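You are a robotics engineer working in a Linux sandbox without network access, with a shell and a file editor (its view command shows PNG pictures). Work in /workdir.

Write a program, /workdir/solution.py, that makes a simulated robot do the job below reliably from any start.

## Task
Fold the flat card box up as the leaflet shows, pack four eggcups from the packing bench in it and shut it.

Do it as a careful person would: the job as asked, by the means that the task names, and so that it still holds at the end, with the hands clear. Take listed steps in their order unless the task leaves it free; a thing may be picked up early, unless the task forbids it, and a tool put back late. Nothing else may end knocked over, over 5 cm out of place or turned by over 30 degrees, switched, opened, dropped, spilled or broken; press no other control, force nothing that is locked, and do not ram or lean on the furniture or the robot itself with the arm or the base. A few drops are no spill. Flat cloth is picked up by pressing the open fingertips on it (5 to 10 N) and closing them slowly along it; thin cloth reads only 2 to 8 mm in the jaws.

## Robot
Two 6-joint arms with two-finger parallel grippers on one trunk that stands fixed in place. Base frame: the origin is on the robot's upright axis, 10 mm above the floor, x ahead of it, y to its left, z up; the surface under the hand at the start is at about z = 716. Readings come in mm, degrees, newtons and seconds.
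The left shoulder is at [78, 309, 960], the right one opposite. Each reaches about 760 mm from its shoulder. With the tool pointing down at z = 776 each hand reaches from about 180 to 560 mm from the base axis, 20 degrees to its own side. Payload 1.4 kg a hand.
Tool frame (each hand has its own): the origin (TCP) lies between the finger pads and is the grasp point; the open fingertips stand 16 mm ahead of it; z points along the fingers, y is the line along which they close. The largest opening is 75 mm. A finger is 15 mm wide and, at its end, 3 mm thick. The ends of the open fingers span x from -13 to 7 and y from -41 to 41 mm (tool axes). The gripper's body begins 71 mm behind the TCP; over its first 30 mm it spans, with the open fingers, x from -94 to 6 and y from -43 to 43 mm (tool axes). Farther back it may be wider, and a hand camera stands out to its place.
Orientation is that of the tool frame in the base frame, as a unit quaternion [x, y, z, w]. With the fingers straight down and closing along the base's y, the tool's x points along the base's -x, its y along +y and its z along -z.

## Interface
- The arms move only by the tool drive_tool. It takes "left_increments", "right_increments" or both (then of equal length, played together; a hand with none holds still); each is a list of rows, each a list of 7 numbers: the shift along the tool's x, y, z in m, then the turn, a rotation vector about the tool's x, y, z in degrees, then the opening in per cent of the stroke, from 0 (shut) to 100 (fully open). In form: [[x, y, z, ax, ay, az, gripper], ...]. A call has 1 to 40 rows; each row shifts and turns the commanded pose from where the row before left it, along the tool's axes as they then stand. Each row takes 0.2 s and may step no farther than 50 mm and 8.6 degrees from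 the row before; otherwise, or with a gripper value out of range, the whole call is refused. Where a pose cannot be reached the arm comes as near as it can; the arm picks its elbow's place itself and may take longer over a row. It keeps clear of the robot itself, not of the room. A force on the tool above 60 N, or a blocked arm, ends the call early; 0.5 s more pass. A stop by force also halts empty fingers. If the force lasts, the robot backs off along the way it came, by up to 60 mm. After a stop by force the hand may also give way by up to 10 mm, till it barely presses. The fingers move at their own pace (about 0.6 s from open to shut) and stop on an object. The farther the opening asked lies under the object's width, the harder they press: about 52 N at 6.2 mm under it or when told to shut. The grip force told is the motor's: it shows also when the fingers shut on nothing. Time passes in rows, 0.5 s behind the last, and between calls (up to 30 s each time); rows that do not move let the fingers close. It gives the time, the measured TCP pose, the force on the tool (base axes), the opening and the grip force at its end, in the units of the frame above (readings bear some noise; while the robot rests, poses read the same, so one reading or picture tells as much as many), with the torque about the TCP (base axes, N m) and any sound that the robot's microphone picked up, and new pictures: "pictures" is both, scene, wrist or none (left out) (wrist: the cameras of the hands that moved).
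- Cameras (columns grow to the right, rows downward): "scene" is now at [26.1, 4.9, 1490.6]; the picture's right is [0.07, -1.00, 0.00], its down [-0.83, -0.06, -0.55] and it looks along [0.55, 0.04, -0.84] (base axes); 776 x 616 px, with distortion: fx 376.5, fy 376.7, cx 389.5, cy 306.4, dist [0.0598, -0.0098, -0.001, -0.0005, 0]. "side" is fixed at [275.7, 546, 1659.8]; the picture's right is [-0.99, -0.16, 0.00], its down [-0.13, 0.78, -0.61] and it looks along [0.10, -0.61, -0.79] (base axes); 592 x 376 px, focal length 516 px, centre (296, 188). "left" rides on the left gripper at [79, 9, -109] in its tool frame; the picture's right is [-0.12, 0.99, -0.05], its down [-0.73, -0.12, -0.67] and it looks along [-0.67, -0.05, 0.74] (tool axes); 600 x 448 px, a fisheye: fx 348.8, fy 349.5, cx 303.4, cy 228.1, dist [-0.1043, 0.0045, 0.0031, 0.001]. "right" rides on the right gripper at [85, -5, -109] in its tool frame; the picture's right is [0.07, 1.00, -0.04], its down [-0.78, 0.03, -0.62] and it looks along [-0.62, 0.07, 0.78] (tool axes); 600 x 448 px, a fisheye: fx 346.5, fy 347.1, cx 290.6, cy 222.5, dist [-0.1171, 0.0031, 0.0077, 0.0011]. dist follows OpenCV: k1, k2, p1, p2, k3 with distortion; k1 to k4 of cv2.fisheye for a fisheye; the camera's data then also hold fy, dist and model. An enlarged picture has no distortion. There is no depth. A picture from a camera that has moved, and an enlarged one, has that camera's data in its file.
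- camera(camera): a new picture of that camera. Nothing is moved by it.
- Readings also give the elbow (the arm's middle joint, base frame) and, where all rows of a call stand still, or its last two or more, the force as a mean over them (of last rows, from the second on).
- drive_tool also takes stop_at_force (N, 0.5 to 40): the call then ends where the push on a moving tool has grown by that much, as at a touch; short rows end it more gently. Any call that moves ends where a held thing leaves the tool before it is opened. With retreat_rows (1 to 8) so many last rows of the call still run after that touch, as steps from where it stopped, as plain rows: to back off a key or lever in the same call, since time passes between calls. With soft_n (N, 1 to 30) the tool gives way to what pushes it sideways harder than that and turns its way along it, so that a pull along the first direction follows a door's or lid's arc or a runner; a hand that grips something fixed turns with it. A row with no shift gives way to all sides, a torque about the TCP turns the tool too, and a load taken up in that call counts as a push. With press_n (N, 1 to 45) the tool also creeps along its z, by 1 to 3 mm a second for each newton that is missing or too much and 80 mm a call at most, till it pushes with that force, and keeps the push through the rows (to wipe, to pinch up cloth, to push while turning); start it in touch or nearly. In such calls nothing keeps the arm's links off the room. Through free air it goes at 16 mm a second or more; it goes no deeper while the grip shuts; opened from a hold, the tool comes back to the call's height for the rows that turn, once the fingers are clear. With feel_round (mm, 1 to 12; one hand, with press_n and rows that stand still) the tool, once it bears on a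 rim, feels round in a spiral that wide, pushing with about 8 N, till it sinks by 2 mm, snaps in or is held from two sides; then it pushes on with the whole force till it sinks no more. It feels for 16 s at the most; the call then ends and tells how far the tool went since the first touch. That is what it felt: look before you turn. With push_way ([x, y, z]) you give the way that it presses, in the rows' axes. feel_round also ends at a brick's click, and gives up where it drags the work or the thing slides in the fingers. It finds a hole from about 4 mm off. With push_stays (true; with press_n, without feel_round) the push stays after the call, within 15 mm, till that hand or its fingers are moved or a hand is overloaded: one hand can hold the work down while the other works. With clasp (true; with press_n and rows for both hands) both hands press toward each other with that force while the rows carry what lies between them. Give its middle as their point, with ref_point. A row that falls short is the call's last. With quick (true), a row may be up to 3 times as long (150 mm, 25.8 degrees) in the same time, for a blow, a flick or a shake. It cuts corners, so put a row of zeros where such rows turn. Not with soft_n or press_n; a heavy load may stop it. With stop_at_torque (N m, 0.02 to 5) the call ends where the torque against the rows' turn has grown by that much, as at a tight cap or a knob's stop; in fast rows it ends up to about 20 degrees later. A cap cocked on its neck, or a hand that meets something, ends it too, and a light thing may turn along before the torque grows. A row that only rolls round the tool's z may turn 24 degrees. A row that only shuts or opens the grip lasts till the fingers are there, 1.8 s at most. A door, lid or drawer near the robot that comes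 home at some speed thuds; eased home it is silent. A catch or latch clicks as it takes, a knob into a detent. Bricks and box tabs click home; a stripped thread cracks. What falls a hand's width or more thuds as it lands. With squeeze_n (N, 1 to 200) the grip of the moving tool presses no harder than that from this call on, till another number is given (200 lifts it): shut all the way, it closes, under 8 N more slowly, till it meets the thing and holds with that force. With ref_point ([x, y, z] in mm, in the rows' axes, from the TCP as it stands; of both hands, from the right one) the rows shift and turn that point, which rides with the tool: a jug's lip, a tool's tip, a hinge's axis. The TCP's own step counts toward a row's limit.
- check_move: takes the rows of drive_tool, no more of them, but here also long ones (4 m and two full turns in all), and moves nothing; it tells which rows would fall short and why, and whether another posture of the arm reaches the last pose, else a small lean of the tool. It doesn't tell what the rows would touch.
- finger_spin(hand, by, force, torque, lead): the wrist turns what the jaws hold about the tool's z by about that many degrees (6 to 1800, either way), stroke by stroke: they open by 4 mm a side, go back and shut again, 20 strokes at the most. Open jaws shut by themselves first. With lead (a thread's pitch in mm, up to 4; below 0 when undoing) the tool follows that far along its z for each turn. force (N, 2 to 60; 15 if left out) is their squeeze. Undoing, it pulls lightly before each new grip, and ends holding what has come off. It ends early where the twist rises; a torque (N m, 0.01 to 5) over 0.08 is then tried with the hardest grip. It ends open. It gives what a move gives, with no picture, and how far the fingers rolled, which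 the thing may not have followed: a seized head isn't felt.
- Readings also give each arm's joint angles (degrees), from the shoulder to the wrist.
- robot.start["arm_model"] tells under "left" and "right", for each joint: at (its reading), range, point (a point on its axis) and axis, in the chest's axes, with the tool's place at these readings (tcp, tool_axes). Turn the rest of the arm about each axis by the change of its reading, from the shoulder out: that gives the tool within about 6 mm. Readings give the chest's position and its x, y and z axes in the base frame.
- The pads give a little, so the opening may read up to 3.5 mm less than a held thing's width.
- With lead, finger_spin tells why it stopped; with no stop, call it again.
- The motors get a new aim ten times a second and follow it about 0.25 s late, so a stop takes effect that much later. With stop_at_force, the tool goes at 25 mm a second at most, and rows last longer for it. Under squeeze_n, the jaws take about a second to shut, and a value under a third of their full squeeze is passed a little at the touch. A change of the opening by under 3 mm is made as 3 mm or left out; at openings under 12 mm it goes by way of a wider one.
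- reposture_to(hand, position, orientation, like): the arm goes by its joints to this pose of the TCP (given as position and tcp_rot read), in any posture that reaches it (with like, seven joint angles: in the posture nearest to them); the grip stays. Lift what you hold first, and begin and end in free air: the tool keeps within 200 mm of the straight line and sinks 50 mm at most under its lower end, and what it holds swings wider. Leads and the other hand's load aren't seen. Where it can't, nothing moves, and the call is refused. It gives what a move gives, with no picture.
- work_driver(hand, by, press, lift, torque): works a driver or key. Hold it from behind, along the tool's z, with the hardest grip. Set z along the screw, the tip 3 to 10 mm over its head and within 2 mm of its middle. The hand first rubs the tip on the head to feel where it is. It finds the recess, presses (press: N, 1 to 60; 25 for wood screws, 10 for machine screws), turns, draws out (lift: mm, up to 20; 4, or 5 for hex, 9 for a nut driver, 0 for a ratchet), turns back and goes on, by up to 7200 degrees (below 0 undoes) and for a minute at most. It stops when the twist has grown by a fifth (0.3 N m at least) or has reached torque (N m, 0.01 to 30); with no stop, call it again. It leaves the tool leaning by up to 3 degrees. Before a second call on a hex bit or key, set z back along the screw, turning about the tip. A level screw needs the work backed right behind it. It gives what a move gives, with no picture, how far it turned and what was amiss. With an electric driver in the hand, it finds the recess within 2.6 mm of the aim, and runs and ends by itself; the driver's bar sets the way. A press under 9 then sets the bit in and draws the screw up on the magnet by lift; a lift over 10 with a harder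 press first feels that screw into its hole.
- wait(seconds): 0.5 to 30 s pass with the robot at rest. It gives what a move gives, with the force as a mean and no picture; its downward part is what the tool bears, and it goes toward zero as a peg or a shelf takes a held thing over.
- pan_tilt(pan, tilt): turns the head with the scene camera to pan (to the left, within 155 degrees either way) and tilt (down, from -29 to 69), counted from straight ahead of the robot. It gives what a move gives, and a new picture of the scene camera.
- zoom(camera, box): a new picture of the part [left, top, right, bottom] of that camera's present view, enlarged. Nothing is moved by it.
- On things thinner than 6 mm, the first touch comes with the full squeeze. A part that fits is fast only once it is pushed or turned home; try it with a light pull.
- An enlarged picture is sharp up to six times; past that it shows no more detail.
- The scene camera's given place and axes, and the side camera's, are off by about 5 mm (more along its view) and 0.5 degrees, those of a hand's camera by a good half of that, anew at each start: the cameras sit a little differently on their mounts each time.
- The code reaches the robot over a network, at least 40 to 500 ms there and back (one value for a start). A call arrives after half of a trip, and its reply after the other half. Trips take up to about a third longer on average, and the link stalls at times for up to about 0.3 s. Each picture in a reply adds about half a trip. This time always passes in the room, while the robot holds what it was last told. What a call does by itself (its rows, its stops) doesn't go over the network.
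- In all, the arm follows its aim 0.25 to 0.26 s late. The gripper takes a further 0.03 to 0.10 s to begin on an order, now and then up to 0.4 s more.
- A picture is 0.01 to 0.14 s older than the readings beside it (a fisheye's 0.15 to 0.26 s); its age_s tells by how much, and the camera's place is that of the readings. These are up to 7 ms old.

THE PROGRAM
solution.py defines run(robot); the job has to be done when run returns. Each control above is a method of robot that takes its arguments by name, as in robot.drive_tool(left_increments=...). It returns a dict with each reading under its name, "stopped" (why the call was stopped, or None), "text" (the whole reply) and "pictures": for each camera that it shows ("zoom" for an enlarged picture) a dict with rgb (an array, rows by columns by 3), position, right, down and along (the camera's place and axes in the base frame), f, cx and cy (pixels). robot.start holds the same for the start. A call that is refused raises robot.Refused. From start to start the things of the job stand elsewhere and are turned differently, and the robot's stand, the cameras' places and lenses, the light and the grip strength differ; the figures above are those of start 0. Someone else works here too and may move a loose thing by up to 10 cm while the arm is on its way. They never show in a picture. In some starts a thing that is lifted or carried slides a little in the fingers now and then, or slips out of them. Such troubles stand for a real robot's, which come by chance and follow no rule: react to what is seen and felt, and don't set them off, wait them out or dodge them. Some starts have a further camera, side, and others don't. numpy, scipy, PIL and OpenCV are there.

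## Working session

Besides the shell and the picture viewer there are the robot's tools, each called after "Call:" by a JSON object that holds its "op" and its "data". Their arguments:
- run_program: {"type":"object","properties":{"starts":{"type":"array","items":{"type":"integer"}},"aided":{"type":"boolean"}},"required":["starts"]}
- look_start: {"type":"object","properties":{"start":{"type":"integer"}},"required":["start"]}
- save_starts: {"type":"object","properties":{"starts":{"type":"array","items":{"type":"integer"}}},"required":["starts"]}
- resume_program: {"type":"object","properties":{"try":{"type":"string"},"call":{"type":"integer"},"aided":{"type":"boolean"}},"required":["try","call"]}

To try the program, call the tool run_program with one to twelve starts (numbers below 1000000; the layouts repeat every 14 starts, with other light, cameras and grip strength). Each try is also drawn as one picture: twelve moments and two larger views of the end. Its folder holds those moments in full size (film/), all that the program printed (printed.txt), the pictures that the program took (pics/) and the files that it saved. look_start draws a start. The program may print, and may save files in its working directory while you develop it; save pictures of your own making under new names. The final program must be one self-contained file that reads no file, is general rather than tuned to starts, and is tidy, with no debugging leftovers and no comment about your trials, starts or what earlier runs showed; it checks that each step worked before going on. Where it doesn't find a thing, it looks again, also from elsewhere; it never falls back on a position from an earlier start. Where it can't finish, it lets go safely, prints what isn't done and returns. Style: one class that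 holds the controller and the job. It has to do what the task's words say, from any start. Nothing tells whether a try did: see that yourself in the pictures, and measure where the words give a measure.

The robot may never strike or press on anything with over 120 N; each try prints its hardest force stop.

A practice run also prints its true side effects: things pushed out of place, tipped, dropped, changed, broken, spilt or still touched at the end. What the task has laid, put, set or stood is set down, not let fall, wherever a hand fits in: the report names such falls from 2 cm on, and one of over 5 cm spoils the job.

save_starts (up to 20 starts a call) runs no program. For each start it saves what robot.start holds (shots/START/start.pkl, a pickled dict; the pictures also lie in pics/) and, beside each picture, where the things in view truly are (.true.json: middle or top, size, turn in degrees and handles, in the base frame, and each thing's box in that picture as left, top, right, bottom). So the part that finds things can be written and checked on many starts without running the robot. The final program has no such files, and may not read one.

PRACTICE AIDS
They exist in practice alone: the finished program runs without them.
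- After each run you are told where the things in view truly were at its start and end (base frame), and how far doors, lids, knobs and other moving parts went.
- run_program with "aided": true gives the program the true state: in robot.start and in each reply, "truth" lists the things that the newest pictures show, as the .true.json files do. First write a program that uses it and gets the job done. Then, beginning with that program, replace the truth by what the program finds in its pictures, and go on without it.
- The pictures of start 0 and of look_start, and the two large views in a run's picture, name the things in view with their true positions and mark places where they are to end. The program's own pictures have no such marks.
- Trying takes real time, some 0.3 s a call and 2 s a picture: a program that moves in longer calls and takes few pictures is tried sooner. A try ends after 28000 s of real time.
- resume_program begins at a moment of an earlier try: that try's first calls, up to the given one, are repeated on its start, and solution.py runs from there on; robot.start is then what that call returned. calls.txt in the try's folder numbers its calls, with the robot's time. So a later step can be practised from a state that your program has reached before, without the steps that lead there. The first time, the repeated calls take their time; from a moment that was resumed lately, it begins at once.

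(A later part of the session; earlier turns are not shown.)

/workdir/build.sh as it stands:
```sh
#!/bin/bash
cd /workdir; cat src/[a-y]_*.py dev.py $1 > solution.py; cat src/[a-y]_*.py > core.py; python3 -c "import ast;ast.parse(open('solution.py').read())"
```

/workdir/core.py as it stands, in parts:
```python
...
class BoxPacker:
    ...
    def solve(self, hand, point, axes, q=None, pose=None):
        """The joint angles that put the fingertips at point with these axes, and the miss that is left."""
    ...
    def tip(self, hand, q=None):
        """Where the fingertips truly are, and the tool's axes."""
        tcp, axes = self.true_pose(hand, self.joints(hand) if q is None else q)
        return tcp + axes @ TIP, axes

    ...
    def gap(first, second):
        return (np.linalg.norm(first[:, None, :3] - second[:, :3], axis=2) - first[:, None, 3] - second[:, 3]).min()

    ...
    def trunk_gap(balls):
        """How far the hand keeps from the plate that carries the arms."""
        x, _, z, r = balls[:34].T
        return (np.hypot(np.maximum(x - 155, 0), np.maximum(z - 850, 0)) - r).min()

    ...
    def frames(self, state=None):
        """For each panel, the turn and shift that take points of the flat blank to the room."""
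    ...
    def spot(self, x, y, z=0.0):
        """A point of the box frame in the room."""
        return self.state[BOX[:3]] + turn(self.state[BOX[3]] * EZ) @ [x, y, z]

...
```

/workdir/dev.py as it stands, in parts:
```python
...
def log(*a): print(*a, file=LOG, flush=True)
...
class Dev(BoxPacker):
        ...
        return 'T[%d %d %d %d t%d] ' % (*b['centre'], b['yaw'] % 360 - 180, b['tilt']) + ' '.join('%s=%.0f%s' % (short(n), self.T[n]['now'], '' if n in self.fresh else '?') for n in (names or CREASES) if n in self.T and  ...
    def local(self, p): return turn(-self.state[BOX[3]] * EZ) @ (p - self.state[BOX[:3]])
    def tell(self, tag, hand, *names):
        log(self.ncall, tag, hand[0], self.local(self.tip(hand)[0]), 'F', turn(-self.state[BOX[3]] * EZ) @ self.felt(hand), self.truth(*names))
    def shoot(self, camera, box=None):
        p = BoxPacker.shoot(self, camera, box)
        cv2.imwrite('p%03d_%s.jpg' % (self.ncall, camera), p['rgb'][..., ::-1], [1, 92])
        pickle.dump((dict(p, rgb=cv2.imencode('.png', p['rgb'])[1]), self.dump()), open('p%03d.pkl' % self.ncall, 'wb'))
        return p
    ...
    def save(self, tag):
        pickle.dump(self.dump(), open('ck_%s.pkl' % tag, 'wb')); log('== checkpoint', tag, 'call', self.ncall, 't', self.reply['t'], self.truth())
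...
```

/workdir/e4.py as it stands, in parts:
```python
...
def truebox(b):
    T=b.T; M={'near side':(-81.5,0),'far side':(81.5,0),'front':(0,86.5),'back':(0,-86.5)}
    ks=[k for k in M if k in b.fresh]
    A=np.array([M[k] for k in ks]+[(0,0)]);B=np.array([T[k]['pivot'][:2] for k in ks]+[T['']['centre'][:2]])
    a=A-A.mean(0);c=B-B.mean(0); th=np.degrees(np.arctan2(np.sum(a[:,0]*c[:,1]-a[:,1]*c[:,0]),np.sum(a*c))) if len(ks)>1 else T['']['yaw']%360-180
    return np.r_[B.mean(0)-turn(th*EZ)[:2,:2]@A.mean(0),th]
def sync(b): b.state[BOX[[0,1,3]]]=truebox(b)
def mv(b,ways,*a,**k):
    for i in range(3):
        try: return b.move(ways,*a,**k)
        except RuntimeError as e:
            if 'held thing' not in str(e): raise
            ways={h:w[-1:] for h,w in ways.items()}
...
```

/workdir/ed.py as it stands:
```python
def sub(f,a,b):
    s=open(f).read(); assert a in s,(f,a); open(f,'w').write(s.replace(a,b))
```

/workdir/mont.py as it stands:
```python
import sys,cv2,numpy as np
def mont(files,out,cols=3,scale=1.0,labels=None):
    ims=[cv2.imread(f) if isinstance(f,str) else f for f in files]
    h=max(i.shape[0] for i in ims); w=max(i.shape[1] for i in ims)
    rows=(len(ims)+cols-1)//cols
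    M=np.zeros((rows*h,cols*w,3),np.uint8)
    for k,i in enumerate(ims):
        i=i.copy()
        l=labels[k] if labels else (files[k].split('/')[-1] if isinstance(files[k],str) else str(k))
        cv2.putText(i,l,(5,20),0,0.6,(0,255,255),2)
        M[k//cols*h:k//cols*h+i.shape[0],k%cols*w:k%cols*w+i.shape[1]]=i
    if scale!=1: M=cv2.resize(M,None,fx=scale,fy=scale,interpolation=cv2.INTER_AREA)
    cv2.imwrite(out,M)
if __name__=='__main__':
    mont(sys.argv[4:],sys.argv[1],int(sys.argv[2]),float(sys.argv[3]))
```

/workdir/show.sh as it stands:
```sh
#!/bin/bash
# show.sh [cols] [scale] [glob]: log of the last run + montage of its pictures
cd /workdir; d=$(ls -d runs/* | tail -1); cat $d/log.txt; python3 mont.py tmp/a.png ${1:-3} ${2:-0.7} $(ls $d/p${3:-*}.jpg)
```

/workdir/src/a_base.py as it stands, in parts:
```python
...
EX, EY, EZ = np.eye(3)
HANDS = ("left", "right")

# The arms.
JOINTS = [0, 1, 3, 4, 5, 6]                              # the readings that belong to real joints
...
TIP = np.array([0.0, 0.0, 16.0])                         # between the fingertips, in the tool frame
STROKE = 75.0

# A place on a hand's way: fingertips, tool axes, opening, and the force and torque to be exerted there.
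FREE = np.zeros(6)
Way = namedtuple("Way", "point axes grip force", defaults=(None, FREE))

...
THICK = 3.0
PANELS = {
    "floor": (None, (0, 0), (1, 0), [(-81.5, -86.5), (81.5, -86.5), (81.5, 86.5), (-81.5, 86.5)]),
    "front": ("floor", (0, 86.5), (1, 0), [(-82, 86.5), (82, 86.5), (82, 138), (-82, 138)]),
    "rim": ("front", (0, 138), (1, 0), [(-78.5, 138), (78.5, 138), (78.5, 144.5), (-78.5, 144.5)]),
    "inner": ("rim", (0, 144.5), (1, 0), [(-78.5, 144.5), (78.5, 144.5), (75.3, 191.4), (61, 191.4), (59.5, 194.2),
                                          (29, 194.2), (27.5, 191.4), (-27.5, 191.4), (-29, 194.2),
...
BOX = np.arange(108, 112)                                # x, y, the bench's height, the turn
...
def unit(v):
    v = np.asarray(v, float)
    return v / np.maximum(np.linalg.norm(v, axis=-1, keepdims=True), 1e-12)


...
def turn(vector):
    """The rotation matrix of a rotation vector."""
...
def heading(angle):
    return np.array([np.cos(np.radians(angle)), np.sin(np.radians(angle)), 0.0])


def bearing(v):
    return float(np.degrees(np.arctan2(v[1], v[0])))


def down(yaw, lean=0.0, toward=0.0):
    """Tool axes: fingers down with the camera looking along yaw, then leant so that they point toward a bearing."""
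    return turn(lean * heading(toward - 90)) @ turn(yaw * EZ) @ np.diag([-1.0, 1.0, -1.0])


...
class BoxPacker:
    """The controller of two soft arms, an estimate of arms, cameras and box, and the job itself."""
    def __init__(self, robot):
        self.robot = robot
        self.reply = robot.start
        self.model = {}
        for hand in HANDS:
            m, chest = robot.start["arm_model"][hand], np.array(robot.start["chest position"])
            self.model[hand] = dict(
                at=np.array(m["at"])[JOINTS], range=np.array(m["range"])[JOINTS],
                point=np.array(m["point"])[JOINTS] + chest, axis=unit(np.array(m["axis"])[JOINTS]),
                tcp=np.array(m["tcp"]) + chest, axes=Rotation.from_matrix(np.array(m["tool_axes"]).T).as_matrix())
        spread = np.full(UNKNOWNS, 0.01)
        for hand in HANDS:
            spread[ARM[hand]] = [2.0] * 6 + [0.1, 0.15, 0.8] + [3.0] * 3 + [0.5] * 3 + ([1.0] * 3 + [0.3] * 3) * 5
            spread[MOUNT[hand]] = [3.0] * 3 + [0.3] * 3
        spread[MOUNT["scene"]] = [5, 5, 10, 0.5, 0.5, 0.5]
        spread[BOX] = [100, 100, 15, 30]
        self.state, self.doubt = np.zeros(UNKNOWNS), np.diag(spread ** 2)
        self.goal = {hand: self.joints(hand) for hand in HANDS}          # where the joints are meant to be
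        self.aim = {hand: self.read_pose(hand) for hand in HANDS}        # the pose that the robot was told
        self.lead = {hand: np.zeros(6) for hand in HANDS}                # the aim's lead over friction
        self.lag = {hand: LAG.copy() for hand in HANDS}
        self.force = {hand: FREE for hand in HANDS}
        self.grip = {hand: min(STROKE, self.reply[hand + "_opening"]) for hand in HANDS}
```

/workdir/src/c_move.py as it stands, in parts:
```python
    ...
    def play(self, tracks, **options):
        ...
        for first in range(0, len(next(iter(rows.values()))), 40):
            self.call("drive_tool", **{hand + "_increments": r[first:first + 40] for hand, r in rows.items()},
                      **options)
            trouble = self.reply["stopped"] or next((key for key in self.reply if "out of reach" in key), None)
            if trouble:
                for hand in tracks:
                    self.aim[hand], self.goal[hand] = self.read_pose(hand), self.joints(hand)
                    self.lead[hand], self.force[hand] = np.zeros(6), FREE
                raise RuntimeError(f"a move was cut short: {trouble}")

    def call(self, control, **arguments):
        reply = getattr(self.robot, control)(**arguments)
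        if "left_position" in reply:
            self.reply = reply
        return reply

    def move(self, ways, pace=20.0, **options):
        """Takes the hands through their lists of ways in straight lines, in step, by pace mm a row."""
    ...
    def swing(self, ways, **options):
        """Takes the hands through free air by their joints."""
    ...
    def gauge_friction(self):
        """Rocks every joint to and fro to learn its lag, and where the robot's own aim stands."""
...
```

```bash
cd /workdir && cat > src/e_act.py <<'E'
    # ------------------------------------------------------------------ ways of the hands

    def way(self, point, axes, grip=None, force=(0, 0, 0), at=(0, 0, 0)):
        """A way that is given in the box frame; the force acts at an offset from the fingertips' middle."""
        box = turn(self.state[BOX[3]] * EZ)
        return Way(self.spot(*point), box @ axes, grip, np.r_[box @ force, box @ np.cross(at, force)])

    def local(self, point):
        return turn(-self.state[BOX[3]] * EZ) @ (point - self.state[BOX[:3]])

    def obstacles(self):
        """Small balls that cover the box, and larger ones for the things about it."""
        balls = list(self.things)
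        for name, (axes, shift) in self.frames().items():
            corners = np.array([(*p, THICK / 2) for p in PANELS[name][3]]) @ axes.T + shift
            for a, b in zip(corners, np.roll(corners, 1, 0)):
                balls += [(*p, THICK / 2) for p in np.linspace(a, b, 2 + int(np.linalg.norm(b - a) / 12))]
        return np.array(balls)

    def margin(self, hand, ways, obstacles, least=-np.inf):
        """The least room that an arm has at these ways, in its joints and from all that is about it."""
        other = self.balls(OTHER[hand], self.goal[OTHER[hand]], self.grip[OTHER[hand]])
        q, room = None, np.inf
        for way in ways:
            q, miss = self.solve(hand, way.point, way.axes, q, self.chain)
            if miss > 1:
                return -50 - miss
            balls = self.balls(hand, q, self.grip[hand] if way.grip is None else way.grip)
            body = np.delete(balls, [0, 1, 2, 9, 10, 11], 0)
            rooms = np.array([1.2 * np.abs(self.model[hand]["range"] - q[:, None]).min() - 6, 0.6 * (q[2] - 25),
                              (body[:, 2] - body[:, 3]).min() - self.state[BOX[2]] + 4, self.gap(body, obstacles) + 6,
                              self.trunk_gap(balls) / 2 - 3, self.gap(balls, other) / 2 - 3])
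            room = min(room, -4 * np.log(np.exp(-rooms / 4).sum()))
            if room < least:
                break
        return room

    def choose(self, hand, options, ways):
        """The option whose ways leave the arm the most room."""
        obstacles, best, most = self.obstacles(), None, -np.inf
        for option in options:
            room = self.margin(hand, ways(option), obstacles, most)
            if room > most:
                best, most = option, room
        self.room = most
        return best

    def pointings(self, hand):
        """Tool axes, in the box frame, in which a hand can point at the box from its own side."""
        side = -1 if hand == "left" else 1
        return [down(side * toward + yaw, lean, side * toward) for lean in (15, 25, 35)
                for toward in (20, 45, 70, 95) for yaw in (-50, -25, 0, 25, 50)]

    def here(self, hand):
        return Way(*self.tip(hand, self.goal[hand]), self.grip[hand], self.force[hand])

    def above(self, way, height=SAFE):
        return way._replace(point=np.r_[way.point[:2], max(way.point[2], self.state[BOX[2]] + height)], force=FREE)

    def rise(self, hand, height=SAFE):
        way = self.here(hand)
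        self.move({hand: [way._replace(force=way.force / 2), way._replace(force=FREE), self.above(way, height)]})

    def visit(self, hand, way, height=SAFE):
        """Takes a hand up, over and down to a way."""
        if self.here(hand).point[2] < self.state[BOX[2]] + height - 5:
            self.rise(hand, height)
        self.swing({hand: self.above(way, height)})
        self.move({hand: [way]})

    def retire(self, hand):
        """Takes a hand out of the other's way and out of the head's view."""
        side = 1 if hand == "left" else -1
        self.rise(hand)
        self.swing({hand: Way(np.array([200, side * 560, self.state[BOX[2]] + 230]), down(side * 60))})

    def hold(self, hand, x, y, force=30):
        """Pins the card to the bench with shut fingers."""
        side = -1 if hand == "left" else 1
        axes = down(side * -5, 35, side * 45)
        self.visit(hand, self.way((x, y, 15), axes, 0))
        self.move({hand: [self.way((x, y, THICK + 3), axes, 0, (0, 0, -share * force))
                          for share in (0, 0.2, 0.5, 1)]}, 6)

    # ------------------------------------------------------------------ creases

    def prise(self, hand, crease, out, width, top=50):
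        """Pinches a flat panel's edge against a finger that stands behind its crease, and rolls it up."""
        inner = width - 66

        def jaws(option, x, z, grip, press=0.0, share=0.9, lift=0.0):
            flip, tilt, along = option
            axes = (turn(np.degrees(np.arctan2(z - THICK, x - inner)) * heading(out - 90))
                    @ down(out + 90 * flip, tilt, out + 90 * flip))
            half = (heading(out) * (x - inner) + EZ * (z - THICK)) / 2
            foot = np.r_[crease, THICK + lift + 7 * np.sin(np.radians(abs(tilt)))]
            return self.way(foot + along * heading(out + 90) + inner * heading(out) + half, axes, grip,
                            (0, 0, -press), -share * half)

        def arc(option, angle, grip=0, press=PRESS):
            return jaws(option, *width * heading(angle)[:2], grip, press)

        option = self.choose(hand, [(f, t, a) for f in (1, -1) for t in (0, 10, 20, 30) for a in (0, -25, 25)],
                             lambda o: [arc(o, 0, STROKE), arc(o, top, STROKE), self.above(arc(o, 0, STROKE))])
        wide = inner + STROKE
        self.visit(hand, jaws(option, wide, 0, STROKE, lift=12))
        self.move({hand: [jaws(option, wide, 0, STROKE, *load)
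                          for load in ((0, 0), (6, 0.3), (PRESS / 2, 0.5), (PRESS, 0.6), (PRESS, 0.6))]}, 6)
        self.move({hand: [jaws(option, width, 0, 0, PRESS, 0.6)] * 5}, 2, squeeze_n=SQUEEZE)
        self.move({hand: [arc(option, angle) for angle in np.linspace(0, top, 15)[1:]]})
        held = self.reply[hand + "_opening"]
        end = arc(option, top, STROKE, PRESS / 3)
        end = end._replace(point=end.point + 8 * end.axes[:, 1] * np.sign(end.axes[2, 1]))
        self.move({hand: [end] * 3 + [end._replace(point=end.point + 10 * EZ, force=FREE),
                                      jaws(option, wide, 0, STROKE, lift=60)]}, squeeze_n=200)
        return held

    def bend(self, hand, crease, out, width, start, top, press=20):
        """Pushes a panel that stands at start over to top, presses it and lets it come back slowly."""
        reach = width - 12

        def finger(axes, angle, torque, press=0.0):
            radial = turn(angle * heading(out - 90)) @ heading(out)
            normal = np.cross(heading(out - 90), radial)
            edge = width * radial + 7 * heading(out)
            edge[2] = max(5, edge[2] - 12)
            blend = np.clip((angle - 60) / 30, 0, 1)
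            point = np.r_[crease, 0] + (1 - blend) * edge + blend * (reach * radial - 5.5 * normal + EZ * THICK / 2)
            slant = np.tan(np.radians(max(0, 65 - angle)))
            return self.way(point, axes, 0, torque / reach * (normal - slant * radial) - press * EZ)

        axes = self.choose(hand, self.pointings(hand),
                           lambda a: [finger(a, top, 0), finger(a, start, 0), self.above(finger(a, start, 0))])
        first = finger(axes, start, 0)
        self.visit(hand, first._replace(point=first.point + 8 * heading(out + self.state[BOX[3]])))
        torque = SPRING * ((1 - KEEP) * top + 8)
        self.move({hand: [finger(axes, a, SPRING * ((1 - KEEP) * a + 8)) for a in np.arange(start, top, 6)]
                   + [finger(axes, top, torque, share * press) for share in (0, 0.3, 0.6, 1, 1)]})
        self.tell("bent", hand)
        self.move({hand: [finger(axes, top, torque, share * press) for share in (0.6, 0.3)]
                   + [finger(axes, a, SPRING * max(0, a - KEEP * top)) for a in np.arange(top, 60, -5)]})
        self.rise(hand)

    # ------------------------------------------------------------------ carrying

    def drag(self, hand, grasp, place):
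        """Presses two fingertips on the card at grasp and slides the box to place (x, y, turn)."""
        start = self.state[BOX].copy()
        end = np.array([*place[:2], start[2], place[2]])

        def fingers(axes, share, press=0.0, lift=0.0):
            self.state[BOX] = start + share * (end - start)
            way = self.way((*grasp, THICK + 7 * abs(axes[2, 0]) + lift), axes, STROKE, (0, 0, -press))
            self.state[BOX] = start
            return way

        axes = self.choose(hand, [down(yaw, lean, yaw) for yaw in range(-90, 91, 15) for lean in (0, 10, 20, 30)],
                           lambda a: [self.above(fingers(a, 0)), fingers(a, 0), fingers(a, 1)])
        self.visit(hand, fingers(axes, 0, lift=12))
        pull = np.r_[2.5 * unit(fingers(axes, 1).point - fingers(axes, 0).point), 0, 0, 0]
        self.move({hand: [fingers(axes, 0, press) for press in (0, 5, 10, 10)]}, 6)
        ways = [fingers(axes, share, 10) for share in (0.1, 1)]
        self.move({hand: [way._replace(force=way.force + pull) for way in ways] + [ways[1]]}, 10)
        self.rise(hand)
        self.state[BOX] = end

    def carry(self, hand, cup, place):
        """Takes the eggcup that stands at cup and sets it down at place."""
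        base = self.model[hand]["point"][0]

        def jaws(option, foot, grip):
            yaw = bearing(foot - base) + option[0]
            return Way(foot + 10 * EZ + 4 * heading(yaw), down(yaw, option[1], yaw), grip)

        option = self.choose(hand, [(yaw, lean) for yaw in range(-60, 61, 20) for lean in (0, 10, 20, 30, 38)],
                             lambda o: [w for foot in (cup, place)
                                        for w in (jaws(o, foot, STROKE), self.above(jaws(o, foot, STROKE)))])
        self.visit(hand, jaws(option, cup, STROKE))
        self.move({hand: [jaws(option, cup, 0)] * 3}, squeeze_n=15)
        self.visit(hand, jaws(option, place + 10 * EZ, 0))
        self.move({hand: [jaws(option, place - 2 * EZ, 0)]}, 4)
        self.move({hand: [jaws(option, place - 2 * EZ, STROKE)] * 2}, squeeze_n=200)
        self.rise(hand)

E
python3 - <<'E'
from ed import sub
sub('src/a_base.py','HANDS = ("left", "right")\n','HANDS = ("left", "right")\nOTHER = {"left": "right", "right": "left"}\n')
sub('src/a_base.py','STROKE = 75.0\n','STROKE = 75.0\nSAFE = 80.0                                              # the height at which fingertips clear all things\nPRESS, SQUEEZE = 30.0, 22.0\nSPRING, KEEP = 4.0, 0.55\n')
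sub('src/a_base.py','        self.force = {hand: FREE for hand in HANDS}\n','        self.force = {hand: FREE for hand in HANDS}\n        self.things = []\n')
sub('src/c_move.py','''                raise RuntimeError(f"a move was cut short: {trouble}")''','''                if "held thing" in trouble:
                    return
                raise RuntimeError(f"a move was cut short: {trouble}")''')
sub('dev.py','''    def local(self, p): return turn(-self.state[BOX[3]] * EZ) @ (p - self.state[BOX[:3]])
''','''    def choose(self, hand, options, ways):
        o = BoxPacker.choose(self, hand, options, ways)
        log('   choose', hand, o if not isinstance(o, np.ndarray) else 'yaw %.0f lean %.0f toward %.0f' % (bearing(np.cross(o[:, 1], EZ) - o[:, 0]), np.degrees(np.arccos(-o[2, 2])), bearing(o[:, 2])), 'room %.0f' % self.room)
        return o
''')
E
python3 - <<'E'
s=open('/workdir/e4.py').read(); open('/workdir/e4.py','w').write(s[:s.index('def mv(')])
E
cat > e5.py <<'E'
def main(robot):
    b=Dev(robot); b.state=np.load('/workdir/cal4.npy'); b.state[BOX]=[351.2,-161,714.0,-8.9]
    b.call('pan_tilt',pan=-5,tilt=62)
    b.gauge_friction()
    for c,p in (((448,103),(480,300)),((316,134),(400,320)),((532,34),(560,270)),((262,31),(310,320))):
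        b.carry('left',np.r_[c,714.],np.r_[p,714.])
    b.drag('right',(0,-60),(400,0,0))
    b.shoot('right'); log(truebox(b)); sync(b); side(b); b.save('a')
    b.hold('left',0,-165)
    for name,org,out,wid in (('far wing',(77,-225),0,41.6),('near wing',(-77,-225),180,41.6),('flap',(0,-299),-90,40)):
        for i in range(3):
            h=b.prise('right',org,out,wid); b.shoot('right'); sync(b); b.tell('prised %.1f'%h,'right',name)
            if b.T[name]['now']>15: break
        b.bend('right',np.add(org,(0,15*(out!=-90))),out,wid,b.T[name]['now'],178); sync(b); b.tell('rest','right')
        side(b,[150,30,450,240])
    b.save('b')
E
./build.sh "e4.py e5.py"
```

```text
(no output)
```

Call:
{"op": "run_program", "data": {"starts": [4], "aided": true}}

```text
start 4: the program ran to its end; ended at 100 s after 47 calls; force stops 0; side effects: none; picture: runs/019_start4/film.png
truly, at the start (base frame, mm): flat card box middle [351.0, -161.0, 718.0], turned 171.0 degrees; eggcup middle [532.0, 34.0, 735.0], turned -174.0 degrees; flat card box inside top [351.0, -163.0, 720.0], turned 171.0 degrees; eggcup middle [316.0, 134.0, 735.0], turned 69.0 degrees; eggcup middle [448.0, 103.0, 735.0], turned 138.0 degrees; eggcup middle [262.0, 31.0, 735.0], turned -32.0 degrees; flat card box right side middle [245.0, -144.0, 718.0], turned to -0.0 degrees (shut 90.0, open 0.0); flat card box inner wall middle [377.0, 7.0, 718.0], turned to -0.0 degrees (shut 90.0, open 0.0); flat card box wall top middle [373.0, -22.0, 718.0], turned to -0.0 degrees (shut 90.0, open 0.0); flat card box right back ear middle [228.0, -255.0, 718.0], turned to 0.0 degrees (shut 90.0, open 0.0); flat card box back wall middle [334.0, -272.0, 718.0], turned to -0.0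 degrees (shut 90.0, open 0.0); flat card box right front ear middle [263.0, -33.0, 718.0], turned to -0.0 degrees (shut 90.0, open 0.0); flat card box front wall middle [369.0, -50.0, 718.0], turned to -0.0 degrees (shut 90.0, open 0.0); flat card box left side middle [457.0, -178.0, 718.0], turned to -0.0 degrees (shut 90.0, open 0.0); flat card box left back ear middle [440.0, -288.0, 718.0], turned to 0.0 degrees (shut 90.0, open 0.0); flat card box left front ear middle [474.0, -66.0, 718.0], turned to -0.0 degrees (shut 90.0, open 0.0)
truly, at the end (base frame, mm): flat card box middle [404.0, -11.0, 718.0], turned 177.0 degrees; eggcup middle [484.0, 305.0, 735.0], turned 166.0 degrees; flat card box inside top [404.0, -13.0, 720.0], turned 177.0 degrees; eggcup middle [412.0, 325.0, 735.0], turned 105.0 degrees; eggcup middle [568.0, 274.0, 735.0], turned -147.0 degrees; eggcup middle [321.0, 323.0, 735.0], turned 25.0 degrees; flat card box back wall middle [397.0, -123.0, 718.0], turned to -0.0 degrees (shut 90.0, open 0.0); flat card box left side middle [511.0, -17.0, 718.0], turned to 0.0 degrees (shut 90.0, open 0.0); flat card box left back ear middle [504.0, -129.0, 718.0], turned to 0.0 degrees (shut 90.0, open 0.0); flat card box right back ear middle [291.0, -117.0, 718.0], turned to 0.0 degrees (shut 90.0, open 0.0); flat card box front wall middle [410.0, 101.0, 718.0], turned to 0.0 degrees (shut 90.0, open 0.0); flat card box right side middle [297.0, -5.0, 718.0], turned to 0.0 degrees (shut 90.0, open 0.0); flat card box left front ear middle [517.0, 95.0, 718.0], turned to 0.0 degrees (shut 90.0, open 0.0); flat card box lid middle [392.0, -230.0, 718.0], turned to -0.0 degrees (shut 90.0, open 0.0); flat card box wall top middle [411.0, 130.0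, 718.0], turned to 0.0 degrees (shut 90.0, open 0.0); flat card box left lid wing middle [488.0, -239.0, 718.0], turned to 0.0 degrees (shut 90.0, open 0.0)
truly, parts that move: flat card box right side turns from 90 (shut) to 0 (open) degrees: -0 at the start, -0 to -0 on the way, 0 at the end; flat card box inner wall turns from 90 (shut) to 0 (open) degrees: -0 at the start, -0 to -0 on the way, -0 at the end; flat card box wall top turns from 90 (shut) to 0 (open) degrees: -0 at the start, -0 to -0 on the way, 0 at the end; flat card box right back ear turns from 90 (shut) to 0 (open) degrees: 0 at the start, 0 to 0 on the way, 0 at the end; flat card box back wall turns from 90 (shut) to 0 (open) degrees: -0 at the start, -0 to -0 on the way, -0 at the end; flat card box right front ear turns from 90 (shut) to 0 (open) degrees: -0 at the start, -0 to -0 on the way, -0 at the end; flat card box front wall turns from 90 (shut) to 0 (open) degrees: -0 at the start, -0 to -0 on the way, 0 at the end; flat card box left side turns from 90 (shut) to 0 (open) degrees: -0 at the start, -0 to -0 on the way, 0 at the end
```

```bash
cd /workdir && ./show.sh 2 0.9 '*side' 2>&1
```

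```text
   choose left (0, 30) room 44
   choose left (-40, 10) room 40
   choose left (0, 38) room 38
   choose left (-60, 38) room 16
   choose right yaw 90 lean 30 toward 90 room 37
[403.6 -11.4  -3.1]
== checkpoint a call 46 t 95.0 T[404 -11 718 -3 t0] 
   !! gap -62 trunk 78
   >> 47 left hand out of reach, approached as far as the arm can: row 17 (row 17: the arm would meet the other arm; short by 36.0 mm and 3.0 degrees)
Traceback (most recent call last):
  File "solution.py", line 486, in visit
    self.swing({hand: self.above(way, height)})
    ~~~~~~~~~~^^^^^^^^^^^^^^^^^^^^^^^^^^^^^^^^^
  File "solution.py", line 354, in swing
    self.play({hand: [(self.goal[hand] + t * (q - self.goal[hand]),
    ~~~~~~~~~^^^^^^^^^^^^^^^^^^^^^^^^^^^^^^^^^^^^^^^^^^^^^^^^^^^^^^
  File "solution.py", line 654, in play
    BoxPacker.play(self, tracks, **o)
    ~~~~~~~~~~~~~~^^^^^^^^^^^^^^^^^^^
  File "solution.py", line 317, in play
    raise RuntimeError(f"a move was cut short: {trouble}")
RuntimeError: a move was cut short: left hand out of reach, approached as far as the arm can
```

```bash
cd /workdir && python3 - <<'E'
from ed import sub
sub('src/e_act.py','q, room = None, np.inf','q, room = None, AMPLE')
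sub('src/e_act.py','if room < least:','if room <= least:')
sub('src/e_act.py','"""The option whose ways leave the arm the most room."""','"""The first option whose ways leave the arm ample room, or else the one that leaves it the most."""')
sub('src/a_base.py','PRESS, SQUEEZE','AMPLE = 18.0\nPRESS, SQUEEZE')
s=open('e5.py').read()
open('e5.py','w').write('''def main(robot):
    b=Dev.load(robot,'/workdir/runs/019_start4/ck_a.pkl'); b.retire('right')
'''+s[s.index("    b.hold("):])
E
./build.sh "e4.py e5.py"
```

```text
(no output)
```

Call:
{"op": "resume_program", "data": {"try": "019_start4", "call": 46, "aided": true}}

```text
start 4: the program ran to its end; ended at 273 s after 71 calls; force stops 0; side effects: cup box lid is still touched; picture: runs/020_start4/film.png
truly, at the start (base frame, mm): flat card box middle [351.0, -161.0, 718.0], turned 171.0 degrees; eggcup middle [532.0, 34.0, 735.0], turned -174.0 degrees; flat card box inside top [351.0, -163.0, 720.0], turned 171.0 degrees; eggcup middle [316.0, 134.0, 735.0], turned 69.0 degrees; eggcup middle [448.0, 103.0, 735.0], turned 138.0 degrees; eggcup middle [262.0, 31.0, 735.0], turned -32.0 degrees; flat card box right side middle [245.0, -144.0, 718.0], turned to -0.0 degrees (shut 90.0, open 0.0); flat card box inner wall middle [377.0, 7.0, 718.0], turned to -0.0 degrees (shut 90.0, open 0.0); flat card box wall top middle [373.0, -22.0, 718.0], turned to -0.0 degrees (shut 90.0, open 0.0); flat card box right back ear middle [228.0, -255.0, 718.0], turned to 0.0 degrees (shut 90.0, open 0.0); flat card box back wall middle [334.0, -272.0, 718.0], turned to -0.0 degrees (shut 90.0, open 0.0); flat card box right front ear middle [263.0, -33.0, 718.0], turned to -0.0 degrees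 (shut 90.0, open 0.0); flat card box front wall middle [369.0, -50.0, 718.0], turned to -0.0 degrees (shut 90.0, open 0.0); flat card box left side middle [457.0, -178.0, 718.0], turned to -0.0 degrees (shut 90.0, open 0.0); flat card box left back ear middle [440.0, -288.0, 718.0], turned to 0.0 degrees (shut 90.0, open 0.0); flat card box left front ear middle [474.0, -66.0, 718.0], turned to -0.0 degrees (shut 90.0, open 0.0)
truly, at the end (base frame, mm): flat card box middle [409.0, -19.0, 718.0], turned 174.0 degrees; eggcup middle [484.0, 305.0, 735.0], turned 166.0 degrees; flat card box inside top [409.0, -20.0, 720.0], turned 174.0 degrees; eggcup middle [412.0, 325.0, 735.0], turned 105.0 degrees; eggcup middle [568.0, 274.0, 735.0], turned -147.0 degrees; eggcup middle [321.0, 323.0, 735.0], turned 25.0 degrees; flat card box back wall middle [398.0, -130.0, 718.0], turned to -0.1 degrees (shut 90.0, open 0.0); flat card box lid middle [387.0, -237.0, 718.0], turned to 0.1 degrees (shut 90.0, open 0.0); flat card box lid flap middle [379.0, -315.0, 739.0], turned to 98.2 degrees (shut 90.0, open 0.0); flat card box right lid wing middle [297.0, -231.0, 733.0], turned to 50.6 degrees (shut 90.0, open 0.0); flat card box right back ear middle [291.0, -119.0, 718.0], turned to 0.0 degrees (shut 90.0, open 0.0); flat card box left lid wing middle [473.0, -249.0, 735.0], turned to 61.0 degrees (shut 90.0, open 0.0); flat card box left back ear middle [504.0, -141.0, 718.0], turned to 0.0 degrees (shut 90.0, open 0.0); flat card box right side middle [303.0, -8.0, 718.0], turned to 0.0 degrees (shut 90.0, open 0.0); flat card box left side middle [516.0, -30.0, 718.0], turned to 0.0 degrees (shut 90.0, open 0.0); flat card box front wall middle [421.0, 93.0,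 718.0], turned to 0.0 degrees (shut 90.0, open 0.0)
truly, parts that move: flat card box right side turns from 90 (shut) to 0 (open) degrees: -0 at the start, -0 to -0 on the way, 0 at the end; flat card box inner wall turns from 90 (shut) to 0 (open) degrees: -0 at the start, -0 to -0 on the way, 0 at the end; flat card box wall top turns from 90 (shut) to 0 (open) degrees: -0 at the start, -0 to -0 on the way, 0 at the end; flat card box right back ear turns from 90 (shut) to 0 (open) degrees: 0 at the start, 0 to 0 on the way, 0 at the end; flat card box back wall turns from 90 (shut) to 0 (open) degrees: -0 at the start, -0.1 to -0 on the way, -0.1 at the end; flat card box right front ear turns from 90 (shut) to 0 (open) degrees: -0 at the start, -0 to -0 on the way, 0 at the end; flat card box front wall turns from 90 (shut) to 0 (open) degrees: -0 at the start, -0 to -0 on the way, 0 at the end; flat card box left side turns from 90 (shut) to 0 (open) degrees: -0 at the start, -0 to -0 on the way, 0 at the end
```

```bash
cd /workdir && ./show.sh 2 0.9 '*side' 2>&1
```

```text
   choose right (1, 30, -25) room 16
58 prised 0.0 r [  88.9 -249.    66.8] F [-0.1 -0.1  1.1] T[403 -12 718 -2 t0] FW=0
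   choose right (1, 30, -25) room 16
66 prised 36.3 r [  96.5 -246.    66.8] F [-0.4  0.2 -0.4] T[406 -15 718 -4 t0] FW=12
   choose right (1, 30, -25) room 17
74 prised 34.7 r [  94.3 -244.5   66.5] F [-0.1 -0.4  2.2] T[408 -17 718 -5 t0] FW=21
   choose right yaw -5 lean 35 toward 45 room 18
78 bent r [ -10.6 -215.1   -3.9] F [  1.3   5.3 -41.5] T[408 -17 718 -5 t0] FW=80
80 rest r [ 104.5 -208.9   80.4] F [-1.1 -1.   2. ] T[408 -17 718 -5 t0] FW=61
   choose right (-1, 30, 25) room 18
88 prised 38.4 r [ -88.9 -251.2   64.2] F [ 0.   0.6 -3. ] T[409 -17 718 -6 t0] NW=10
   choose right (-1, 30, 25) room 18
96 prised 38.9 r [ -87.4 -250.1   63.3] F [-0.3 -0.1 -0.4] T[409 -18 718 -6 t0] NW=19
   choose right yaw 45 lean 35 toward 95 room 5
100 bent r [ -18.1 -222.6    0. ] F [  0.1   1.2 -29.7] T[409 -18 718 -6 t0] FW=61 NW=67
102 rest r [-102.  -209.7   77.9] F [-0.3 -2.   4.4] T[409 -18 718 -6 t0] FW=61 NW=51
   choose right (1, 0, 25) room 18
110 prised 39.4 r [  24.4 -307.8   61.3] F [ 0.2 -0.   4.7] T[409 -19 718 -6 t0] flap=19
   choose right yaw -30 lean 15 toward 20 room 18
114 bent r [ -19.6 -260.6    2.8] F [ -0.7  -1.1 -32.4] T[409 -19 718 -6 t0] flap=172 FW=61 NW=51
116 rest r [  -2.2 -322.5   79.7] F [-1.5 -1.   6.5] T[409 -19 718 -6 t0] flap=98 FW=61 NW=51
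== checkpoint b call 117 t 272.4 T[409 -19 718 -6 t0] flap=98 FW=61 NW=51
```

```bash
cd /workdir && ls runs/020_start4 runs/020_start4/film | head -40; python3 mont.py tmp/a.png 2 1.0 runs/020_start4/p058_right.jpg runs/020_start4/p110_right.jpg runs/020_start4/p117_side.jpg shots/4/pics/000_left.png
```

```text
runs/020_start4:
calls.txt
ck_b.pkl
film
film.png
log.txt
p058.pkl
p058_right.jpg
p066.pkl
p066_right.jpg
p074.pkl
p074_right.jpg
p081_side.jpg
p088.pkl
p088_right.jpg
p096.pkl
p096_right.jpg
p103_side.jpg
p110.pkl
p110_right.jpg
p117_side.jpg
pics
printed.txt
solution.py

runs/020_start4/film:
00_0s.png
01_19s.png
02_38s.png
03_51s.png
04_71s.png
05_93s.png
06_118s.png
07_143s.png
08_176s.png
09_200s.png
10_240s.png
11_273s.png
```

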